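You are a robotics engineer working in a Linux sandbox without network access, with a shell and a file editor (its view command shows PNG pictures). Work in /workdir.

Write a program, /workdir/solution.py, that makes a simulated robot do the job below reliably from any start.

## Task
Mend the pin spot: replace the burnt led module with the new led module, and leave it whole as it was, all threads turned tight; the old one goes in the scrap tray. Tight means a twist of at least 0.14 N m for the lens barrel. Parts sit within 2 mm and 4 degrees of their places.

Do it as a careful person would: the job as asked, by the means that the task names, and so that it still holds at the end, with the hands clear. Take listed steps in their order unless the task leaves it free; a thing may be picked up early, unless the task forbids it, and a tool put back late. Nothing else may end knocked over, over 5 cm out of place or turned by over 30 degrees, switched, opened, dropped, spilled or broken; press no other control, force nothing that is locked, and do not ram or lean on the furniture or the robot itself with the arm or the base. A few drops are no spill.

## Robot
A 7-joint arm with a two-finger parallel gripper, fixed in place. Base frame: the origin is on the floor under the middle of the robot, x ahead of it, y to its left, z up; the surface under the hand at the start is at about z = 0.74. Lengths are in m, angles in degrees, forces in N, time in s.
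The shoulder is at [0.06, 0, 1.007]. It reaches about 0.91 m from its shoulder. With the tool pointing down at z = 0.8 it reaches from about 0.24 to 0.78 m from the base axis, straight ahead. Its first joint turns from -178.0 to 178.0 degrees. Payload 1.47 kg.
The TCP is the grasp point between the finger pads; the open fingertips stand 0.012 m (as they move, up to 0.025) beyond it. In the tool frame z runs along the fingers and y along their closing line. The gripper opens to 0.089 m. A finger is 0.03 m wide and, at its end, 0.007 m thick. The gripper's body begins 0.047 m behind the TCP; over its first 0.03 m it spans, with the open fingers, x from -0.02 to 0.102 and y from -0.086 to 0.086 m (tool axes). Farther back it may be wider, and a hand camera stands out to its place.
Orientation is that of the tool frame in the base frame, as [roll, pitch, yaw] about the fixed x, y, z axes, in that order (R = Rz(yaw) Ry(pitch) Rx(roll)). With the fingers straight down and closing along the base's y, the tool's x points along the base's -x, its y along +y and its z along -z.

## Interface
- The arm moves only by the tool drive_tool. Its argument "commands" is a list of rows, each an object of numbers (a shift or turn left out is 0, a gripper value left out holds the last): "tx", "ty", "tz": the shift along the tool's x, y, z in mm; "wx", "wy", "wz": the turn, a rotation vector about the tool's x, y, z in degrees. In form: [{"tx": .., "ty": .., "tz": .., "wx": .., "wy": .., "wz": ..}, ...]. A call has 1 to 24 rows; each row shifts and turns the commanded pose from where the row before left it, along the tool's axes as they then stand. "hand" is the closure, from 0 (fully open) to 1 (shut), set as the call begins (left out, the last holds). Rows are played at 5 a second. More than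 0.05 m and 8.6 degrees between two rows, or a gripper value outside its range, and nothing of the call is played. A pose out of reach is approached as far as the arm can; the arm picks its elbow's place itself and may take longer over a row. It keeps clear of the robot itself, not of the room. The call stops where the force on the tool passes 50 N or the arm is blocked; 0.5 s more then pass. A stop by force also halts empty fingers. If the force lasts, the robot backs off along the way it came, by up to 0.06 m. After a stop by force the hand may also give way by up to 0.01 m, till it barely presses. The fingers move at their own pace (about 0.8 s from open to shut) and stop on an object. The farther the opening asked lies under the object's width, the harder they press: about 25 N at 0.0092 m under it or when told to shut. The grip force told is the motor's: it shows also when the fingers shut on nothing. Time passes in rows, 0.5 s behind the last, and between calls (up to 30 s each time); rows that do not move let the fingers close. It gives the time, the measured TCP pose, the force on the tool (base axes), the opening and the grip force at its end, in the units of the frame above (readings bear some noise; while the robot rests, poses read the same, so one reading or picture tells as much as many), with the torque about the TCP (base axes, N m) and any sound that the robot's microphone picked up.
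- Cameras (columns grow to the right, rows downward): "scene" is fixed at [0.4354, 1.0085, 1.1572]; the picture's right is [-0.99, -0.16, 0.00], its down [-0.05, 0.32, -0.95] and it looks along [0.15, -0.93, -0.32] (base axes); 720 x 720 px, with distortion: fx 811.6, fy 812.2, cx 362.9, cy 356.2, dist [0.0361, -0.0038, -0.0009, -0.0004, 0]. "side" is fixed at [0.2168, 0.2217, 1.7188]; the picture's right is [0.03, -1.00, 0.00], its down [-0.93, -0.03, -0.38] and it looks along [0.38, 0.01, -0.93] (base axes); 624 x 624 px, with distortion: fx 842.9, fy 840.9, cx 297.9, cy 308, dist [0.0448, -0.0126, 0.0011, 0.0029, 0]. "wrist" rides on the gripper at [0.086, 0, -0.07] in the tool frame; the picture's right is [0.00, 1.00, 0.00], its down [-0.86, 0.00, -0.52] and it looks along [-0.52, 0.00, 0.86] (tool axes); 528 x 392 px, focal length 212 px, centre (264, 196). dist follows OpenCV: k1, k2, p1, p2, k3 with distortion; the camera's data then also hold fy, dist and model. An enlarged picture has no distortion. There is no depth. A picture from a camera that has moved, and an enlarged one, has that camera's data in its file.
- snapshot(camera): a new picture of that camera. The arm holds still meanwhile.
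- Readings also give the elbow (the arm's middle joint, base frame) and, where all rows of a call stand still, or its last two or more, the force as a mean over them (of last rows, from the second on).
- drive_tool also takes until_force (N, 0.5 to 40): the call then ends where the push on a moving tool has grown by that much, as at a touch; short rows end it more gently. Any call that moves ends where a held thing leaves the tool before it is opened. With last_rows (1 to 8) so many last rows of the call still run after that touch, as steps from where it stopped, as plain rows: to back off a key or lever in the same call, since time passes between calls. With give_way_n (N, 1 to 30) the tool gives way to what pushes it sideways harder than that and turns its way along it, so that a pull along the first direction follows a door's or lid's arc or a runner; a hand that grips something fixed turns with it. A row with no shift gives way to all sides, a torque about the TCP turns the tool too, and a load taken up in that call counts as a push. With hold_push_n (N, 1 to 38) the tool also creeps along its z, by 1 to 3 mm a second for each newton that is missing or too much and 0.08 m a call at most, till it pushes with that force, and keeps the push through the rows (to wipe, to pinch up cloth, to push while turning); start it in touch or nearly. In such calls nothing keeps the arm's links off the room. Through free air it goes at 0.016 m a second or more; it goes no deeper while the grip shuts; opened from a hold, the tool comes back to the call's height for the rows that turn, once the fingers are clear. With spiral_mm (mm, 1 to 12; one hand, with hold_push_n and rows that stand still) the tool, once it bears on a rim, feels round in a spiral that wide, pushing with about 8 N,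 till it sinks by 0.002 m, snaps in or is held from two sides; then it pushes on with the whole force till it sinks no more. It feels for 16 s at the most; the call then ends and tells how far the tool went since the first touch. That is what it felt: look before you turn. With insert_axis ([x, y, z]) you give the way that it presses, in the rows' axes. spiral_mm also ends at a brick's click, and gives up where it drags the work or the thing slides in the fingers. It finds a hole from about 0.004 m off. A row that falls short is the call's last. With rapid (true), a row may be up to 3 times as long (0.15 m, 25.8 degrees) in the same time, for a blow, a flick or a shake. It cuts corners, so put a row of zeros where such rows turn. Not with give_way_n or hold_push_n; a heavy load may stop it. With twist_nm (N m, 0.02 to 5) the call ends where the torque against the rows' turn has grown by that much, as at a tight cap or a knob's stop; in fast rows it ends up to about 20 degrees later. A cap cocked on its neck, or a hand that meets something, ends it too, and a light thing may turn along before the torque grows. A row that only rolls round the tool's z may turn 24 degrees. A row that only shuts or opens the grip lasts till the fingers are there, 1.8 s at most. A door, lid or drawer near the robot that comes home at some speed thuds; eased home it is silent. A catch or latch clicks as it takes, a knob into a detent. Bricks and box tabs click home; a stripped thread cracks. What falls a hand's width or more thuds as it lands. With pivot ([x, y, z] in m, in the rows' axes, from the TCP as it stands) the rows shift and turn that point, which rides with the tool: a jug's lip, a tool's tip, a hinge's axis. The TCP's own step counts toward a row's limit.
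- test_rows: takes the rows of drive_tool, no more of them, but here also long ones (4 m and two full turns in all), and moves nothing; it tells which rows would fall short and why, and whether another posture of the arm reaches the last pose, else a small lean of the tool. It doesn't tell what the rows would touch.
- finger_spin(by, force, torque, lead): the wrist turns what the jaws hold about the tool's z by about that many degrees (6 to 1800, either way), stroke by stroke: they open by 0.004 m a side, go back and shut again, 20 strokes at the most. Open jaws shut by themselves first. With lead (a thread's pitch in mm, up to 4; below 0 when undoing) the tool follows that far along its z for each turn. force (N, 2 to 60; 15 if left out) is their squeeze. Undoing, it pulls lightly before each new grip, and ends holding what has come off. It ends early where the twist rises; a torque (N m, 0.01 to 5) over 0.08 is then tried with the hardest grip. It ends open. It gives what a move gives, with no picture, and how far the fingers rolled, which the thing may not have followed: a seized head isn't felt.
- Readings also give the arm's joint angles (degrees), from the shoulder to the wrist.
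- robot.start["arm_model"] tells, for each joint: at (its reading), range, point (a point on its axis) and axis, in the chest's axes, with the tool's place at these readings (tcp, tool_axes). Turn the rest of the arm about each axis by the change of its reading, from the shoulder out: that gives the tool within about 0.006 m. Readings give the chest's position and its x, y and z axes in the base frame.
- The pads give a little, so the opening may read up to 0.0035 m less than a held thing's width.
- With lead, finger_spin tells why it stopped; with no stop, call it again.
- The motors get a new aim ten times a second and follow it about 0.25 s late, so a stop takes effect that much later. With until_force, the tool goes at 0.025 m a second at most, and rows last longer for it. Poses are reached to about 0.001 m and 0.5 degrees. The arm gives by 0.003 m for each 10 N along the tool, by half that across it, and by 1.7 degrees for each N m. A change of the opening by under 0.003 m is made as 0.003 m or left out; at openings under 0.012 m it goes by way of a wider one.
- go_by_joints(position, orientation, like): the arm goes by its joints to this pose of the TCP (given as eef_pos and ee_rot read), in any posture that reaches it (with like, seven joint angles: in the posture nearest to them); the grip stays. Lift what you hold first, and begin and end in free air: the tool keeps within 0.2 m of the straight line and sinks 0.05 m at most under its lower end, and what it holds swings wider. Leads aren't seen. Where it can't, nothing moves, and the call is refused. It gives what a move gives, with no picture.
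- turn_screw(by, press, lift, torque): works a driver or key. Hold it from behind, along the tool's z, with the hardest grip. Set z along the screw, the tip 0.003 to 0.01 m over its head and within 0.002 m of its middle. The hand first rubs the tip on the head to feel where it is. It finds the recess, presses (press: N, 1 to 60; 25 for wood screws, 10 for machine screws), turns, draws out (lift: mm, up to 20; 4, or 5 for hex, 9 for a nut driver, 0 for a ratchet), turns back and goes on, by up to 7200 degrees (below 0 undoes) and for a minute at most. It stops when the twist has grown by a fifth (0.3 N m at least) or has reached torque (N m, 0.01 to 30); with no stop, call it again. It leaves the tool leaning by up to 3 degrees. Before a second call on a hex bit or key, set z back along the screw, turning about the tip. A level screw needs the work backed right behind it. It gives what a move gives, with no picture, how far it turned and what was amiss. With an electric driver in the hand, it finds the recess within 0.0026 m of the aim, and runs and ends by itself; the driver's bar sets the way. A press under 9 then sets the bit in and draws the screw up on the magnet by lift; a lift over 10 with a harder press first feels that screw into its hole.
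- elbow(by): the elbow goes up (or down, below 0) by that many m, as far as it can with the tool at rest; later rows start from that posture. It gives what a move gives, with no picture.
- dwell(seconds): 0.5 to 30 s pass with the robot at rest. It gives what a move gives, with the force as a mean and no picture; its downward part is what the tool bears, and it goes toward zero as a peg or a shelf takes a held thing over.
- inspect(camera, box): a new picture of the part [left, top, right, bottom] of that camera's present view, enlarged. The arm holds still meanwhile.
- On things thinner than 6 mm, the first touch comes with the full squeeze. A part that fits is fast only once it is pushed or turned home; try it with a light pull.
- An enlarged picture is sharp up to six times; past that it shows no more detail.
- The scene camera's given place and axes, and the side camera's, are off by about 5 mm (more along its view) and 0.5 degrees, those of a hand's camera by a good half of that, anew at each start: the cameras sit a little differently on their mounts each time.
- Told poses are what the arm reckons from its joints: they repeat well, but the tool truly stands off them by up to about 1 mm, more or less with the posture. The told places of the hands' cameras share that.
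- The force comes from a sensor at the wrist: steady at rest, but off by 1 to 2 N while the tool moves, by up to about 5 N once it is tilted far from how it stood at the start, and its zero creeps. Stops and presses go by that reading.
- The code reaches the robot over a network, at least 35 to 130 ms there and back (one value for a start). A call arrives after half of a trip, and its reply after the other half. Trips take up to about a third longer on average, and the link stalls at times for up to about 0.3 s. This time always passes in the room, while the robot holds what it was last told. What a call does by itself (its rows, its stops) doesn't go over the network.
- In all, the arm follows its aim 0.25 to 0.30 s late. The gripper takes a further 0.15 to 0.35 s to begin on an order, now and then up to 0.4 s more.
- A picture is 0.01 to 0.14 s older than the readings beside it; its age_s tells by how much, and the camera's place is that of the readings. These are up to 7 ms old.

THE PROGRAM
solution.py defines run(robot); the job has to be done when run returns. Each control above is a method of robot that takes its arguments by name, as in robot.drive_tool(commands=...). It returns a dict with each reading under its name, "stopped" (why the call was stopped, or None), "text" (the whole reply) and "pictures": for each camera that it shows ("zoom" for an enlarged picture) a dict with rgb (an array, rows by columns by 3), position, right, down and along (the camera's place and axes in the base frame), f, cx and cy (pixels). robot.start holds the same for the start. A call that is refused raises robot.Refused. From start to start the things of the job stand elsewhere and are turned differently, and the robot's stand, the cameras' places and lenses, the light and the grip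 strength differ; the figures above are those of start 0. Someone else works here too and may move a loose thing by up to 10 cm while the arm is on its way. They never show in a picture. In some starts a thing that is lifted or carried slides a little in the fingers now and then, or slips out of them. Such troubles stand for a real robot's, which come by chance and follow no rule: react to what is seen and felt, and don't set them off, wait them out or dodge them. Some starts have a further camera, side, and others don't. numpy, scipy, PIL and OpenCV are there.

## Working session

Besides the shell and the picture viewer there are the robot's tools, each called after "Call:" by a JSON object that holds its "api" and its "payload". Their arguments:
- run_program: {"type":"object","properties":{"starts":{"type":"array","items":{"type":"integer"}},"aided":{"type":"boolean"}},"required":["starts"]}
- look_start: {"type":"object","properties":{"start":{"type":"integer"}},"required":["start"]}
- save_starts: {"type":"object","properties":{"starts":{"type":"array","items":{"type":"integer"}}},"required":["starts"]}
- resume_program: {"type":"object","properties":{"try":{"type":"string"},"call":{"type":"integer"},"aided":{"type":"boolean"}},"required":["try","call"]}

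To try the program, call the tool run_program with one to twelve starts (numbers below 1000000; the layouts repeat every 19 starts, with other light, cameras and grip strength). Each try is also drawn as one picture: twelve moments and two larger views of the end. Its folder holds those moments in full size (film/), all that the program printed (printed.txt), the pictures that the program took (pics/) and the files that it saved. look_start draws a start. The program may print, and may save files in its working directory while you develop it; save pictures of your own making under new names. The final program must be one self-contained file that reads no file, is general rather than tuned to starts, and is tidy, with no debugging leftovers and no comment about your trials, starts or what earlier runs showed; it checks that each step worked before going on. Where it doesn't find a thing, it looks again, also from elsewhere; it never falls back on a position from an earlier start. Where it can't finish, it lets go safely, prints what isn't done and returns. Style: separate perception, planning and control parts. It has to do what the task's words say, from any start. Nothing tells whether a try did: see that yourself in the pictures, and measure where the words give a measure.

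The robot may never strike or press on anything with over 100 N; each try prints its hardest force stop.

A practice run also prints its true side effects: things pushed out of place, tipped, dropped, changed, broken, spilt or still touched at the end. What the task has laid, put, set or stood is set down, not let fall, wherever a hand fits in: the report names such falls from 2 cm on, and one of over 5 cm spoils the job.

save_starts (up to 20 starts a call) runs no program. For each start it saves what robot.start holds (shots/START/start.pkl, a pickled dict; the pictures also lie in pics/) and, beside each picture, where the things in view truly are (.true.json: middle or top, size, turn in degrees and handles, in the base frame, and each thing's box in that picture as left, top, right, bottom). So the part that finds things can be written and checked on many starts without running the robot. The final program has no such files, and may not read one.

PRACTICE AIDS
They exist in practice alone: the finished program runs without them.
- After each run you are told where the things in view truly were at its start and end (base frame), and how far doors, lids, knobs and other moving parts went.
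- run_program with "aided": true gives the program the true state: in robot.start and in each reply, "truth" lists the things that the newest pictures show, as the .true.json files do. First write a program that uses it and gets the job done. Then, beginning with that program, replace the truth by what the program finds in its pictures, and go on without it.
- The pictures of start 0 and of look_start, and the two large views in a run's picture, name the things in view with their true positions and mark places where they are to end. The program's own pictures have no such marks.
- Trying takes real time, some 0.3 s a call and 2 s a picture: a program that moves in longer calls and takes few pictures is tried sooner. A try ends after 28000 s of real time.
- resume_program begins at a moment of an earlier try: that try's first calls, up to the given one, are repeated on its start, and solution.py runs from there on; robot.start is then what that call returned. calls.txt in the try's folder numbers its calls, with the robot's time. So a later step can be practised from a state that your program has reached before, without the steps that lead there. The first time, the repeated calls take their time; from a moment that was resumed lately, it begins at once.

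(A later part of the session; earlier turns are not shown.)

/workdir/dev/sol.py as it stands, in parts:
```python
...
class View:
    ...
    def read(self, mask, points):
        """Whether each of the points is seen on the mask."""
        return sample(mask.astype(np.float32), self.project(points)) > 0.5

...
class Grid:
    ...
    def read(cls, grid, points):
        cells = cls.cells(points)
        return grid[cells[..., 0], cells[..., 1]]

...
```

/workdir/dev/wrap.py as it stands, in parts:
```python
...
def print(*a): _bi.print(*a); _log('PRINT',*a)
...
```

```bash
cd /workdir; sed -n 960,1560p dev/sol.py
```

```text
        rows += [{"tz": 0.0}] * (rest if rows else 1)
        for first in range(0, len(rows), 24):
            if self.play(rows[first:first + 24], **options):
                return True
        self.aim = last
        return False

    def glide(self, poses, **options):
        """Moves through free air and comes to rest."""
        if self.drive(poses, rest=1, **options):
            if self.stop:
                raise Setback("the arm was stopped on its way")
            raise OutOfReach("the arm does not reach that far")
        self.aim = blend(self.aim, self.pose, 0.3)

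    def feel(self, height, force=4.0, step=0.002):
        """Moves straight up or down by height, unless it meets something; tells whether it did."""
        return self.drive([self.aim.raised(height)], step=step, until_force=force)

    def rub(self, shift):
        """Moves level by shift while pressing down lightly."""
        self.drive([self.aim.shifted(shift)], step=0.003, pause=2, hold_push_n=3)
        self.aim = self.pose

    def nudge(self):
        """Presses down lightly and gives way sideways, so that a part slides off a chamfer."""
        self.play([{"tz": 0.0}] * 6, hold_push_n=5, give_way_n=1)
        self.aim = self.pose

    def spiral(self):
        """Feels round for the hole while the held part bears on its rim."""
        self.play([{"tz": 0.0}] * 3, hold_push_n=6, spiral_mm=3)
        self.aim = self.pose

    @staticmethod
    def closure(opening):
        return float(np.clip(1 - opening / FULL_OPENING, 0, 1))

    def set_fingers(self, opening):
        self.play([{"tz": 0.0}], hand=self.closure(opening))

    def grip(self, part):
        self.set_fingers(2 * part.radius - 0.02)
        if not self.holds(part):
            raise Setback(f"the fingers did not close on the {part.name}")

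    def holds(self, part):
        return self.squeeze > 5 and -0.0045 < self.opening - 2 * part.radius < 0.003

    def overview(self):
        self.wide_view = View(self.robot.snapshot(camera="wrist")["pictures"]["wrist"], self.pose, self.mount)
        return self.wide_view

    def close_up(self, point, size):
        """An enlarged picture, size high, of the point."""
        wide = self.wide_view or self.overview()
        x, y, depth = (self.pose @ self.mount).local(point)
        half = wide.size / 2 * min(1.0, wide.focal * size / depth / wide.size[1])
        middle = np.clip(wide.centre + wide.focal * np.array([x, y]) / depth, half, wide.size - half)
        box = [int(edge) for edge in np.r_[middle - half, middle + half]]
        return View(self.robot.inspect(camera="wrist", box=box)["pictures"]["zoom"], self.pose, self.mount)


# ======================================================================================
# The job
# ======================================================================================

class StackChanged(Exception):
    """The lamp no longer holds the part that was put in last."""


class Job:
    ATTEMPTS = 12

    def __init__(self, robot):
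        self.arm = Arm(robot)
        self.scene = Scene(table=0.74)
        self.load = None        # the part in the fingers
        self.held = None        # its pose in the tool frame
        self.last_seen = {}     # where each part was when it was last seen or held

    # ---- moving and looking

    def travel(self, goal, opening=None, margin=0.015):
        """Goes to the goal, or as low over it as is clear."""
        arm = self.arm
        if is_steep(goal) != is_steep(arm.aim):
            # The wrist has to pass its straight position, which only a move by the joints does well.
            place = (goal if is_steep(goal) else arm.aim).point
            gate = SHOULDER * [1, 1, 0] + 0.53 * outward(place) + (self.scene.table + 0.18) * UP
            before, after = (Pose(gate, tool_axes(heading(gate), STEEP * is_steep(tool)))
                             for tool in (arm.aim, goal))
            self.follow_route(before, opening, 0.03)
            arm.swing(after)
        self.follow_route(goal, opening, margin)
        if not (self.load or is_steep(goal)):
            arm.raise_elbow()

    def follow_route(self, goal, opening, margin):
        arm = self.arm
        body = hand_points(arm.opening)
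        options = {}
        if self.load:
            body = np.vstack([body, self.held.carry(self.load.shape.hull)])
        elif opening is not None:
            body = np.vstack([body, hand_points(opening)])
            options["hand"] = arm.closure(opening)
        route = Planner(self.scene).route(arm.aim, goal, body, margin) if self.scene.lamp else [goal]
        arm.glide(route, step=0.03 if self.load else 0.045, **options)

    def survey(self, thorough=False):
        """Looks over the table; from more places if asked to, or if the lamp or tray is hidden."""
        views = []
        for tools in (OVERVIEWS, MORE_OVERVIEWS):
            for tool in tools:
                self.travel(tool, FULL_OPENING, margin=0.03)
                views.append(self.arm.overview())
            if not (thorough and tools is OVERVIEWS) and self.scene.update(views):
                return
        raise Failure("the pin spot and the scrap tray are not both in sight")

    def look_at(self, point, height, size, yaw):
        """A close-up of the point, with the TCP that high over it."""
        self.travel(Planner(self.scene).viewpoint(point + height * UP, yaw), FULL_OPENING)
        return self.arm.close_up(point, size)

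    def touch_table(self):
        """Measures the table's height with the fingertips."""
        scene, opening = self.scene, 0.02
        spot, _ = Planner(scene).free_spot(NEW, Pose(NEW.grip * UP, turn(x=180)), scene.lamp.point, HOME_YAW)
        self.travel(Planner(scene).viewpoint(spot + 0.05 * UP, HOME_YAW), opening)
        if not self.arm.feel(-0.06, force=3, step=0.0015):
            raise Failure("the table is not where it should be")
        rise = self.arm.pose.point[2] - fingertip(opening) - 0.0003 - scene.table
        self.arm.glide([self.arm.aim.raised(0.03)])
        scene.table += rise
        scene.lamp = scene.lamp.raised(rise)
        scene.parts = {part: pose.raised(rise) for part, pose in scene.parts.items()}

    def calibrate(self):
        """Finds the camera's true place on the hand by looking at the barrel from several sides."""
        barrel = Pose(self.scene.lamp.point).raised(TIGHT_SEAT)
        top = barrel.carry(BARREL.height * UP)
        views = [self.look_at(top, 0.11, 0.12, heading(top) + 110)]
        views += [self.look_at(top, 0.045, 0.1, heading(top) + spin) for spin in (160, 110, 40, -20)]
        result = calibrate_mount(views, barrel)
        if result is None:
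            raise Setback("the lens barrel is not seen clearly")
        self.arm.mount, barrel = result
        self.scene.move_lamp(barrel.point)

    def check(self, part, guess, reach):
        """The part's pose if a close look finds it near the guess and the same way up, or None."""
        middle = part.middle(guess)
        size = max(0.07, 1.3 * np.hypot(2 * part.radius, part.height)) + 2 * reach
        view = self.look_at(middle, 0.045 + part.height / 2, size, HOME_YAW)
        flipped = guess @ Pose(part.height * UP, turn(y=180))
        guesses = [guess.raised(height) for height in (0, -0.004, 0.004)] + [flipped]
        pose = find_part([view], part, guesses, reach, self.scene.table_colour)
        return pose if pose and pose.axis @ guess.axis > 0.97 else None

    def examine(self, part, point):
        """The part's pose if it lies near the point, any way up, or None."""
        views = [self.look_at(point + 0.02 * UP, 0.1, 0.15, heading(point) + spin) for spin in (150, 30)]
        guesses = [part.resting(point, axes) for axes in all_attitudes()]
        return find_part(views, part, guesses, 0.04, self.scene.table_colour, keep=10)

    def locate(self, part):
        """Finds the part: where it should be, or else wherever it may have got to."""
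        scene = self.scene
        known = scene.parts.get(part)
        pose = self.check(part, known, 0.012) if known and known.tilt < 20 else None
        if pose is None:
            scene.parts.pop(part, None)
            pose = self.search(part, known)
        scene.note(part, pose)
        self.last_seen[part] = part.middle(pose)
        return pose

    def search(self, part, known):
        scene = self.scene
        if known:
            scene.parts[part] = known
            pose = self.examine(part, part.middle(known) * [1, 1, 0]
                                + UP * known.carry(part.shape.hull)[:, 2].min())
            del scene.parts[part]
            if pose:
                return pose
            self.survey()
        for thorough in (False, True):
            if thorough:
                self.survey(thorough)
            for point in self.hiding_places(part, thorough):
                try:
                    pose = None if part in self.last_seen else self.check(part, Pose(point), 0.015)
                    pose = pose or self.examine(part, point)
                except OutOfReach:
                    continue
                if pose and scene.admits(part, pose):
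                    return pose
        raise Failure(f"the {part.name} is nowhere to be seen")

    def hiding_places(self, part, thorough):
        """Points near which the part may lie, the likeliest first."""
        scene = self.scene
        free, nooks = scene.strays()
        nooks += [*scene.tray.carry(lattice([-0.025, 0.025], 0, 0)), *scene.lamp.carry(circle(0.06, 0, 6))]
        origin = scene.lamp.point
        if part in self.last_seen:
            origin = self.last_seen[part] * [1, 1, 0] + scene.table * UP
            free.append(scene.seat(part).point)
        if apart(origin, scene.lamp.point) > 0.04:
            nooks.append(origin)
        nooks = [point for point in nooks if thorough or apart(point, origin) < 0.2]
        places = free + sorted(nooks, key=lambda point: apart(point, origin))
        return [point for point in places if 0.2 < apart(point, SHOULDER) < 0.82]

    def look_at_load(self):
        """Measures how the part sits in the fingers."""
        part, arm = self.load, self.arm
        guess = arm.pose @ self.held
        view = arm.close_up(part.middle(guess), max(0.085, 1.45 * np.hypot(2 * part.radius, part.height)))
        guesses = [arm.pose @ Pose(slide * UP, turn(y=angle)) @ self.held
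                   for angle in (0, -4, 4, -9, 9, -16, 16) for slide in (0, 0.006)]
        fit = fit_shape([view], part.shape, guesses, 0.008)
        if not arm.holds(part):
            raise Slipped(f"the {part.name} slipped out of the fingers")
        if fit.quality < 0.4:
            return False
        self.held = arm.pose.inverse() @ fit.pose
        return True

    # ---- handling one part

    def drag(self, part, pose):
        """Draws a part that is hemmed in toward open ground with the closed fingertips."""
        arm = self.arm
        tool, shift = Planner(self.scene, without=part).drag(part, pose)
        self.travel(tool, 0.0, margin=0.006)
        if arm.feel(tool.point[2] - arm.aim.point[2] - 0.7 * part.height, force=2):
            arm.rub(shift)
        arm.feel(tool.point[2] - arm.aim.point[2] + 0.015, force=8, step=0.005)
        self.scene.parts[part] = pose.shifted(shift)

    def pick(self, part, pose):
        arm = self.arm
        grasp = Planner(self.scene, without=part).grasp(part, pose, HOME_YAW)
        if grasp is None:
            self.drag(part, pose)
            raise Setback(f"the {part.name} had to be drawn clear first")
        tool, opening = grasp
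        self.travel(tool, opening, margin=0.006)
        arm.drive([tool], step=0.005, until_force=5)
        if arm.pose.point[2] - tool.point[2] > 0.0025:
            raise Setback(f"the fingers met something on their way to the {part.name}")
        arm.grip(part)
        self.load, self.held = part, arm.pose.inverse() @ pose
        del self.scene.parts[part]
        if arm.feel(0.012, force=6, step=0.003) and (arm.feel(0.008, force=6) or arm.force[2] < -6):
            self.release()
            raise Setback(f"the {part.name} is stuck")

    def release(self):
        """Opens the fingers, notes where the part stays and draws the hand up."""
        part, arm = self.load, self.arm
        pose = arm.pose @ self.held
        arm.set_fingers(2 * part.radius + 0.011)
        self.load = None
        self.scene.parts[part] = pose
        self.last_seen[part] = part.middle(pose)
        top = pose.carry(part.shape.hull)[:, 2].max()
        tips = arm.pose.carry(hand_points(arm.opening))[:, 2].min()
        arm.glide([arm.aim.raised(max(0, top - tips) + 0.01)], step=0.015)

    def approach(self, tool, point, size):
        """Stops short of the tool pose, where the camera sees the point past the load."""
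        back = -0.055 * unit(tool.axes[:, 0] * [1, 1, 0])
        over = max(0.0, point[2] + 0.015 - (tool @ self.held).carry(self.load.shape.hull)[:, 2].min())
        goal = tool.shifted(back).raised(over)
        self.travel(goal if reachable(goal) else tool.raised(over + 0.06), margin=0.012)
        return self.arm.close_up(point, size)

    def set_down(self, point, tool, ground_mask):
        """Sets the load down on the point, once that is seen to be the ground expected there."""
        part, arm = self.load, self.arm
        if tool.tilt > 170:
            view = self.approach(tool, point, 0.09)
            ground = point + np.vstack([circle(radius, 0, 16) for radius in (0.008, 0.016, 0.024)])
            if view.read(ground_mask(view), ground).mean() < 0.75:
                raise Setback(f"the place for the {part.name} is not as it was")
        self.travel(tool, margin=0.01)
        wished = tool @ self.held
        if self.look_at_load():
            level = Rotation.align_vectors([wished.axis], [(tool @ self.held).axis])[0].as_matrix()
            levelled = part.resting(point, level @ tool.axes @ self.held.axes) @ self.held.inverse()
            if np.isfinite(Planner(self.scene).cost(levelled, 2 * part.radius + 0.011, 0)):
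                tool = levelled
                self.travel(tool, margin=0.008)
        arm.feel(tool.point[2] - arm.aim.point[2] - 0.008, force=3)
        if arm.pose.point[2] - tool.point[2] > 0.01:
            raise Setback(f"the {part.name} met something on its way down")
        self.release()

    def park(self):
        """Sets the load down on a bare spot, as nearly upright as the grasp allows."""
        scene = self.scene
        point, tool = Planner(scene).free_spot(self.load, self.held, self.arm.pose.point, yaw_of(self.arm.aim))
        self.set_down(point, tool, lambda view: view.table_mask(scene.table_colour))

    def scrap(self):
        """Sets the load down in the tray."""
        planner = Planner(self.scene)
        point = self.scene.tray.point + TRAY_FLOOR * UP
        options = [planner.placing(self.load, self.held, point, tilt, pitch, HOME_YAW)
                   for tilt, pitch in resting_pitches(self.held.axis) if tilt != 90]
        cost, tool = min(options, key=lambda option: option[0], default=(np.inf, None))
        if np.isinf(cost):
            self.park()
        else:
            self.set_down(point, tool, View.tray_mask)

    def seating_pose(self):
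        """The tool pose that puts the load on its seat."""
        part = self.load
        pitch = resting_pitches(self.held.axis)[0][1]
        seat = self.scene.seat(part).point
        tool = Planner(self.scene).placing(part, self.held, seat, 0, pitch, HOME_YAW)[1]
        if tool is None:
            raise Setback(f"there is no room to put the {part.name} in")
        return tool

    def holds_straight(self):
        return self.held.tilt > 173

    def sight_lamp(self):
        """Measures the lamp's place on the way to it; tells whether it looks as it should."""
        scene, part = self.scene, self.load
        view = self.approach(self.seating_pose(), scene.seat(part).point + part.entry * UP, 0.095)
        point = find_lamp(view, scene.stack(), scene.lamp.point)
        if point is None:
            return False
        # Parts have some play in their seats, so they mark the axis less well than the body.
        if not scene.stack() or apart(point, scene.lamp.point) > 0.0015:
            scene.move_lamp(point)
        return True

    def insert(self):
        """Puts the load on its seat in the lamp; one that is held askew is set down instead."""
        if self.holds_straight():
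            if not self.sight_lamp():
                self.survey()
                if not self.sight_lamp():
                    self.park()
                    raise StackChanged
            self.travel(self.seating_pose().raised(self.load.entry), margin=0.008)
            if self.look_at_load() and self.holds_straight():
                self.lower_onto_seat()
                self.release()
                return
        self.park()

    def lower_onto_seat(self):
        """Lowers the load by touch, easing it off any rim that it lands on."""
        part, arm, tool = self.load, self.arm, self.seating_pose()
        arm.glide([tool.raised(max(part.entry + 0.004, arm.aim.point[2] - tool.point[2]))])
        arm.glide([tool.raised(part.entry + 0.002)], step=0.004)

        def gap():
            return arm.pose.point[2] - tool.point[2]

        for _ in range(3):
            if not arm.feel(-gap() - 0.007, step=0.003 if gap() > 0.01 else 0.0015):
                raise Setback(f"there was no seat under the {part.name}")
            before = gap()
            if before > 0.0012:
                arm.nudge()
            if gap() < 0.0015:
                return
            if gap() > max(0.0025, before - 0.001):
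                arm.spiral()
        if gap() > 0.0025:
            arm.feel(part.entry + 0.01 - gap(), force=8)
            raise Setback(f"the {part.name} did not go into its seat")

    def recover(self, trouble):
        """Frees the hand after a setback and looks over the table again."""
        arm = self.arm
        print(f"Trying again: {trouble}.")
        if self.load and not arm.holds(self.load):
            self.last_seen[self.load] = self.load.middle(arm.pose @ self.held)
            self.load = None
            arm.drive([], pause=8)
        if not self.load:
            arm.set_fingers(min(FULL_OPENING, arm.opening + 0.03))
        arm.feel(0.03, force=8, step=0.005)
        self.survey()

    def persist(self, step, aim):
        """Gives the step's result; repeats it after a setback, and while it gives False."""
        trouble = None
        for _ in range(self.ATTEMPTS):
            try:
                if trouble:
                    self.recover(trouble)
                    trouble = None
                result = step()
                if result is not False:
                    return result
            except Setback as setback:
                trouble = setback
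        raise Failure(f"could not {aim}" + (f" ({trouble})" if trouble else ""))

    def bring(self, part, deliver, arrived):
        """Takes the part and delivers it, until a look shows that it has arrived."""

        def step():
            if not self.load:
                pose = self.locate(part)
                if arrived(part, pose):
                    return True
                self.pick(part, pose)
            deliver()
            return False

        self.persist(self.survey, "look over the table")
        self.persist(step, f"move the {part.name}")

    def is_parked(self, part, pose):
        return pose.tilt < 5 and pose.point[2] < self.scene.table + 0.003

    def is_scrapped(self, part, pose):
        middle = part.middle(pose)
        view = self.arm.close_up(middle, 0.12)
        floor = middle * [1, 1, 0] + circle(part.radius + 0.006, self.scene.table + TRAY_FLOOR, 32)
        return middle[2] < self.scene.table + TRAY_HEIGHT and view.read(view.tray_mask(), floor).mean() > 0.5

    def is_seated(self, part, pose):
        seat = self.scene.seat(part).point
        return pose.tilt < 3 and apart(pose.point, seat) < part.off_axis and pose.point[2] - seat[2] < 0.0017

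    def is_home(self, barrel):
        return barrel.tilt < 3 and barrel.point[2] - self.scene.table < TIGHT_SEAT + 0.0015

    # ---- the thread

    def take_barrel(self, pose, yaw):
        """Lowers the open fingers round the barrel."""
        tool = Pose(pose.carry(BARREL.grip * UP), tool_axes(yaw))
        self.travel(tool, 2 * BARREL.radius + 0.014, margin=0.006)
        if self.arm.drive([tool], step=0.005, until_force=5):
            raise Setback("the fingers met something on their way to the lens barrel")
        return tool

    def turn_barrel(self, tool, yaw, **options):
        """Grips the barrel and turns it to that yaw along its thread; tells whether it stopped."""
        self.arm.grip(BARREL)
        rise = THREAD_LEAD * (yaw - yaw_of(tool)) / 360
        return self.arm.drive([Pose(tool.point + rise * UP, tool_axes(yaw))], **options)

    def turn_back(self, tool, yaw):
        """Opens the fingers and turns them to that yaw, at the height they have reached."""
        tool = Pose(np.r_[tool.point[:2], self.arm.aim.point[2]], tool_axes(yaw))
        self.arm.drive([self.arm.aim, tool], sweep=20, pause=5, hand=self.arm.closure(2 * BARREL.radius + 0.012))
        return tool

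    def leave_barrel(self):
        self.arm.set_fingers(2 * BARREL.radius + 0.014)
        self.arm.glide([self.arm.aim.raised(0.05)], step=0.02)

    def unscrew(self):
        """Turns the barrel until a light pull lifts it, and leaves it standing on its thread."""
        arm = self.arm
        pose = self.locate(BARREL)
        low, high = Planner(self.scene, without=BARREL).stroke(pose.carry(BARREL.grip * UP))
        tool = self.take_barrel(pose, low)
        for stroke in range(int(6 * 360 / (high - low))):
            self.turn_barrel(tool, high, sweep=20)
            if arm.aim.point[2] - BARREL.grip > self.scene.seat(BARREL).point[2] - 0.001:
                rest, start = arm.aim, arm.pose.point[2]
                arm.drive([rest.raised(0.003)], step=0.0015, rest=1)
                free = arm.force[2] > -4 and arm.pose.point[2] - start > 0.0018
                arm.drive([rest])
                if free:
                    self.leave_barrel()
                    self.scene.parts[BARREL] = self.scene.seat(BARREL)
                    return
            tool = self.turn_back(tool, low)
        raise Setback("the lens barrel does not come off its thread")

    def screw_tight(self):
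        """Screws the barrel down until it is snug and then tightens it."""
        pose = self.locate(BARREL)
        low, high = Planner(self.scene, without=BARREL).stroke(pose.carry(BARREL.grip * UP))
        tool = self.take_barrel(pose, high)
        for _ in range(int(5 * 360 / (high - low))):
            snug = self.turn_barrel(tool, low, sweep=15, twist_nm=0.12)
            tool = self.turn_back(tool, high)
            if snug:
                if self.tighten(tool):
                    self.leave_barrel()
                    self.scene.parts[BARREL] = Pose(self.scene.lamp.point).raised(TIGHT_SEAT)
                    return
                tool = self.turn_back(tool, high)
        raise Setback("the lens barrel does not get tight")

    def tighten(self, tool):
        """Turns on in small steps; tells whether the twist reached a safe margin over tight."""
        arm = self.arm
        arm.grip(BARREL)
        idle = arm.torque[2]
        for angle in np.arange(1.5, 45, 1.5):
            arm.drive([Pose(tool.point, tool_axes(yaw_of(tool) - angle))], rest=1)
            if arm.torque[2] - idle > 2 * TIGHT_TWIST:
                return True
        return False

    # ---- the whole

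    def get_ready(self):
        self.arm.swing(HOME)
        self.persist(self.survey, "look over the table")
        self.persist(self.touch_table, "feel the table")
        self.persist(self.calibrate, "find the camera's place")
        self.persist(lambda: self.locate(NEW), "find the new led module")

    def take_apart(self):
        self.persist(self.unscrew, "unscrew the lens barrel")
        for part in (BARREL, LENS, CUP):
            self.bring(part, self.park, self.is_parked)

    def put_together(self):
        order, done = (NEW, CUP, LENS, BARREL), 0
        for _ in range(3 * len(order)):
            try:
                self.bring(order[done], self.insert, self.is_seated)
                done += 1
            except StackChanged:
                done = max(0, done - 1)
            if done == len(order):
                return
        raise Failure("the parts do not stay in the lamp")

    def scrap_burnt_module(self):
        self.bring(BURNT, self.scrap, self.is_scrapped)

    def close_lamp(self):
        """Screws the barrel tight; if that does not bring it home, it is undone and set anew."""
        for attempt in range(3):
            if attempt:
                self.persist(self.unscrew, "unscrew the lens barrel")
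                self.bring(BARREL, self.insert, self.is_seated)
            self.persist(self.screw_tight, "tighten the lens barrel")
            if self.is_home(self.persist(lambda: self.locate(BARREL), "find the lens barrel")):
                return
        raise Failure("the lens barrel gets tight before it is home")

    def withdraw(self):
        """Sets down whatever is still held and takes the hand clear."""
        arm = self.arm
        try:
            if self.load and arm.holds(self.load):
                try:
                    self.park()
                except Setback:
                    arm.feel(self.scene.table - arm.aim.point[2], force=3)
            self.load = None
            arm.set_fingers(min(FULL_OPENING, arm.opening + 0.015))
            arm.feel(0.04, force=8, step=0.005)
            self.travel(HOME, FULL_OPENING, margin=0.03)
        except (Setback, arm.robot.Refused) as trouble:
            print(f"The hand could not be taken clear: {trouble}.")

    def steps(self):
        return [("find the things", self.get_ready),
                ("take the pin spot apart", self.take_apart),
                ("put the burnt led module in the scrap tray", self.scrap_burnt_module),
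                ("fit the new led module, the cup, the lens and the barrel", self.put_together),
                ("screw the lens barrel tight", self.close_lamp),
                ("see that the burnt led module is still in the tray", self.scrap_burnt_module)]


def run(robot):
    job = Job(robot)
    steps = job.steps()
    try:
        while steps:
            steps[0][1]()
            steps.pop(0)
        print("The pin spot is mended and the burnt led module is in the scrap tray.")
    except (Failure, Setback, robot.Refused) as trouble:
        print(f"Stopped: {trouble}. Not done: {'; '.join(name for name, _ in steps)}.")
    finally:
        job.withdraw()
```

```bash
cd /workdir; awk 'length>100 {print NR": "length}' dev/sol.py | tr '\n' ' '; echo; python - <<'E'
import ast,re,collections
src=open('dev/sol.py').read()
t=ast.parse(src)
names=collections.Counter(re.findall(r'[A-Za-z_][A-Za-z_0-9]*',src))
for n in ast.walk(t):
    if isinstance(n,(ast.FunctionDef,ast.ClassDef)) and names[n.name]<2: print('unused def',n.name)
    if isinstance(n,ast.Name) and isinstance(n.ctx,ast.Store) and names[n.id]<2: print('unused',n.id)
    if isinstance(n,ast.Attribute) and isinstance(n.ctx,ast.Store) and names[n.attr]<2: print('unused attr',n.attr)
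# per function unused locals/args
for f in ast.walk(t):
    if isinstance(f,ast.FunctionDef):
        st={x.id for x in ast.walk(f) if isinstance(x,ast.Name) and isinstance(x.ctx,ast.Store)}|{a.arg for a in f.args.args}
        ld={x.id for x in ast.walk(f) if isinstance(x,ast.Name) and isinstance(x.ctx,ast.Load)}
        u=st-ld-{'_','self','cls'}
        if u: print(f.name,u)
E
cat dev/wrap.py; cat dev/drop.py; cat dev/ed.py
```

```text
184: 102 187: 103 349: 103 376: 102 530: 104 598: 101 611: 101 692: 102 700: 107 702: 104 718: 106 742: 106 777: 104 785: 107 817: 101 825: 105 877: 109 935: 103 955: 105 1010: 110 1018: 101 1020: 107 1047: 101 1067: 101 1089: 109 1104: 101 1123: 105 1166: 107 1181: 106 1237: 102 1266: 111 1394: 109 1398: 109 1422: 113 
unused def __matmul__
is_parked {'part'}
unscrew {'stroke'}


# ---------------- development wrapper (logging only) ----------------
import pickle as _pk, sys as _sys, time as _time, traceback as _tb, builtins as _bi
_OUT=open('trace.txt','w',buffering=1); _VIEWS=[]; _FITS=[]; _T={}
np.set_printoptions(suppress=True,precision=4,linewidth=220)
def _log(*a): _bi.print(*a,file=_OUT)
def print(*a): _bi.print(*a); _log('PRINT',*a)
def _who():
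    f=_sys._getframe(2); o=[]
    while f:
        if f.f_code.co_qualname.startswith('Job.') and f.f_code.co_name not in('persist','step','<lambda>','bring'): o.append(f.f_code.co_name)
        f=f.f_back
    return '<'.join(o[:3])
class _Proxy:
    def __init__(s,r): s._r=r; s.start=r.start; s.Refused=r.Refused; s.n=0
    def __getattr__(s,name):
        def call(**k):
            s.n+=1; r=getattr(s._r,name)(**k)
            if 'eef_pos' in r:
                known=('time','eef_pos','ee_rot','ft_force','ft_torque','gripper_width','gripper_force','joint angles','elbow','chest','joints allow','mean force','stopped in')
                extra=[l[:160] for l in r['text'].split('\n') if not l.startswith(known)]
                o={a:(round(b,2) if isinstance(b,float) else b) for a,b in k.items() if a not in('commands','like','position','orientation')}
                _log(s.n,_who(),len(k.get('commands',[])),o or '',r['time'],r['eef_pos'],r['ee_rot'],'F',r['ft_force'],'Tz',r['ft_torque'][2],'w',r['gripper_width'],r['gripper_force'],(r['stopped'] or '')[:70],extra or '','J',r['joint angles'])
            for t in r.get('truth',[]) or []:
                if 'centre' in t:
                    o=_T.get(t['name'])
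                    if o is None or o['centre']!=t['centre'] or o['tilt']!=t['tilt']: _log('      TRUE',t['name'],t['centre'],'foot',t['foot_top_z'][0],'yaw',t['yaw'],'tilt',t['tilt'])
                    _T[t['name']]=t
            return r
        return call
_vi=View.__init__
def _init(self,picture,tool,mount):
    _vi(self,picture,tool,mount); self.id=len(_VIEWS)
    p=dict(picture); p['rgb']=cv2.imencode('.png',np.asarray(p['rgb']))[1]
    _VIEWS.append(dict(pic=p,tool=(tool.point,tool.axes),mount=(mount.point,mount.axes),tag=_who(),truth=dict(_T)))
View.__init__=_init
_fs=fit_shape
def fit_shape(views,shape,guesses,reach,freedoms=5,keep=4):
    f=_fs(views,shape,guesses,reach,freedoms,keep)
    name={id(v):k for k,v in globals().items() if isinstance(v,Shape)}.get(id(shape),'STACK')
    _FITS.append(dict(views=[v.id for v in views],shape=name,raw=(shape.profiles,shape.rings,shape.walls),guesses=[(g.point,g.axes) for g in guesses],reach=reach,freedoms=freedoms,keep=keep,pose=(f.pose.point,f.pose.axes),q=f.quality,tag=_who()))
    _log('   FIT',len(_FITS)-1,_who(),name,'q %.2f'%f.quality,f.pose.point,'tilt %.1f'%f.pose.tilt,'off',np.round((f.pose.point-guesses[0].point)*1000,1),'rel',np.round(views[-1].tool.local(f.pose.point)*1000,1))
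    return f
_up=Scene.update; _MAPS=[]
def _update(self,views):
    ok=_up(self,views)
    if ok:
        _log('   MAP',len(_MAPS),'lamp',self.lamp.point,'tray',self.tray.point,'parts',[p.name.split()[0] for p in self.parts],'strays',[np.round(np.array(s).reshape(-1,3),2)[:5,:2].tolist() for s in self.strays()])
        _MAPS.append(dict(views=[v.id for v in views],clutter=np.packbits(self.clutter)))
    else: _log('   MAP failed')
    return ok
Scene.update=_update
_run=run
def run(robot):
    t=_time.process_time()
    try: globals().get('_main',_run)(_Proxy(robot))
    except Exception: _log(_tb.format_exc()); _bi.print(_tb.format_exc()[-700:])
    finally: _log('cpu',_time.process_time()-t); _pk.dump(dict(views=_VIEWS,fits=_FITS,maps=_MAPS),open('log.pkl','wb'))

class _Dropper:
    RATE=0.025; MOST=4
    def __init__(s,r):
        s._r=r; s.start=r.start; s.Refused=r.Refused; s.count=0; s.job=None
        s.rng=np.random.default_rng(int(np.asarray(r.start['pictures']['wrist']['rgb']).sum()))
    def __getattr__(s,n): return getattr(s._r,n)
    def drive_tool(s,commands,**k):
        part=s.job.load
        if part and not k and s.count<s.MOST and len(commands)>2 and s.rng.random()<s.RATE*len(commands):
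            s.count+=1; i=int(s.rng.integers(1,len(commands)-1))
            _log('INJECT drop',part.name,'row',i,'of',len(commands))
            s._r.drive_tool(commands=commands[:i])
            s._r.drive_tool(commands=commands[i:i+4],hand=Arm.closure(2*part.radius+0.006))
            r=dict(s._r.drive_tool(commands=[{'tz':0.0}]*4))
            r['stopped']='the held thing left the tool'
            return r
        return s._r.drive_tool(commands=commands,**k)
def _main(robot):
    d=_Dropper(robot); init=Job.__init__
    def _i(self,r): init(self,r); d.job=self
    Job.__init__=_i
    _run(d)
def edit(*pairs,f='/workdir/dev/sol.py'):
    s=open(f).read()
    for a,b in zip(pairs[::2],pairs[1::2]):
        assert s.count(a)==1,(s.count(a),a)
        s=s.replace(a,b)
    open(f,'w').write(s)
```

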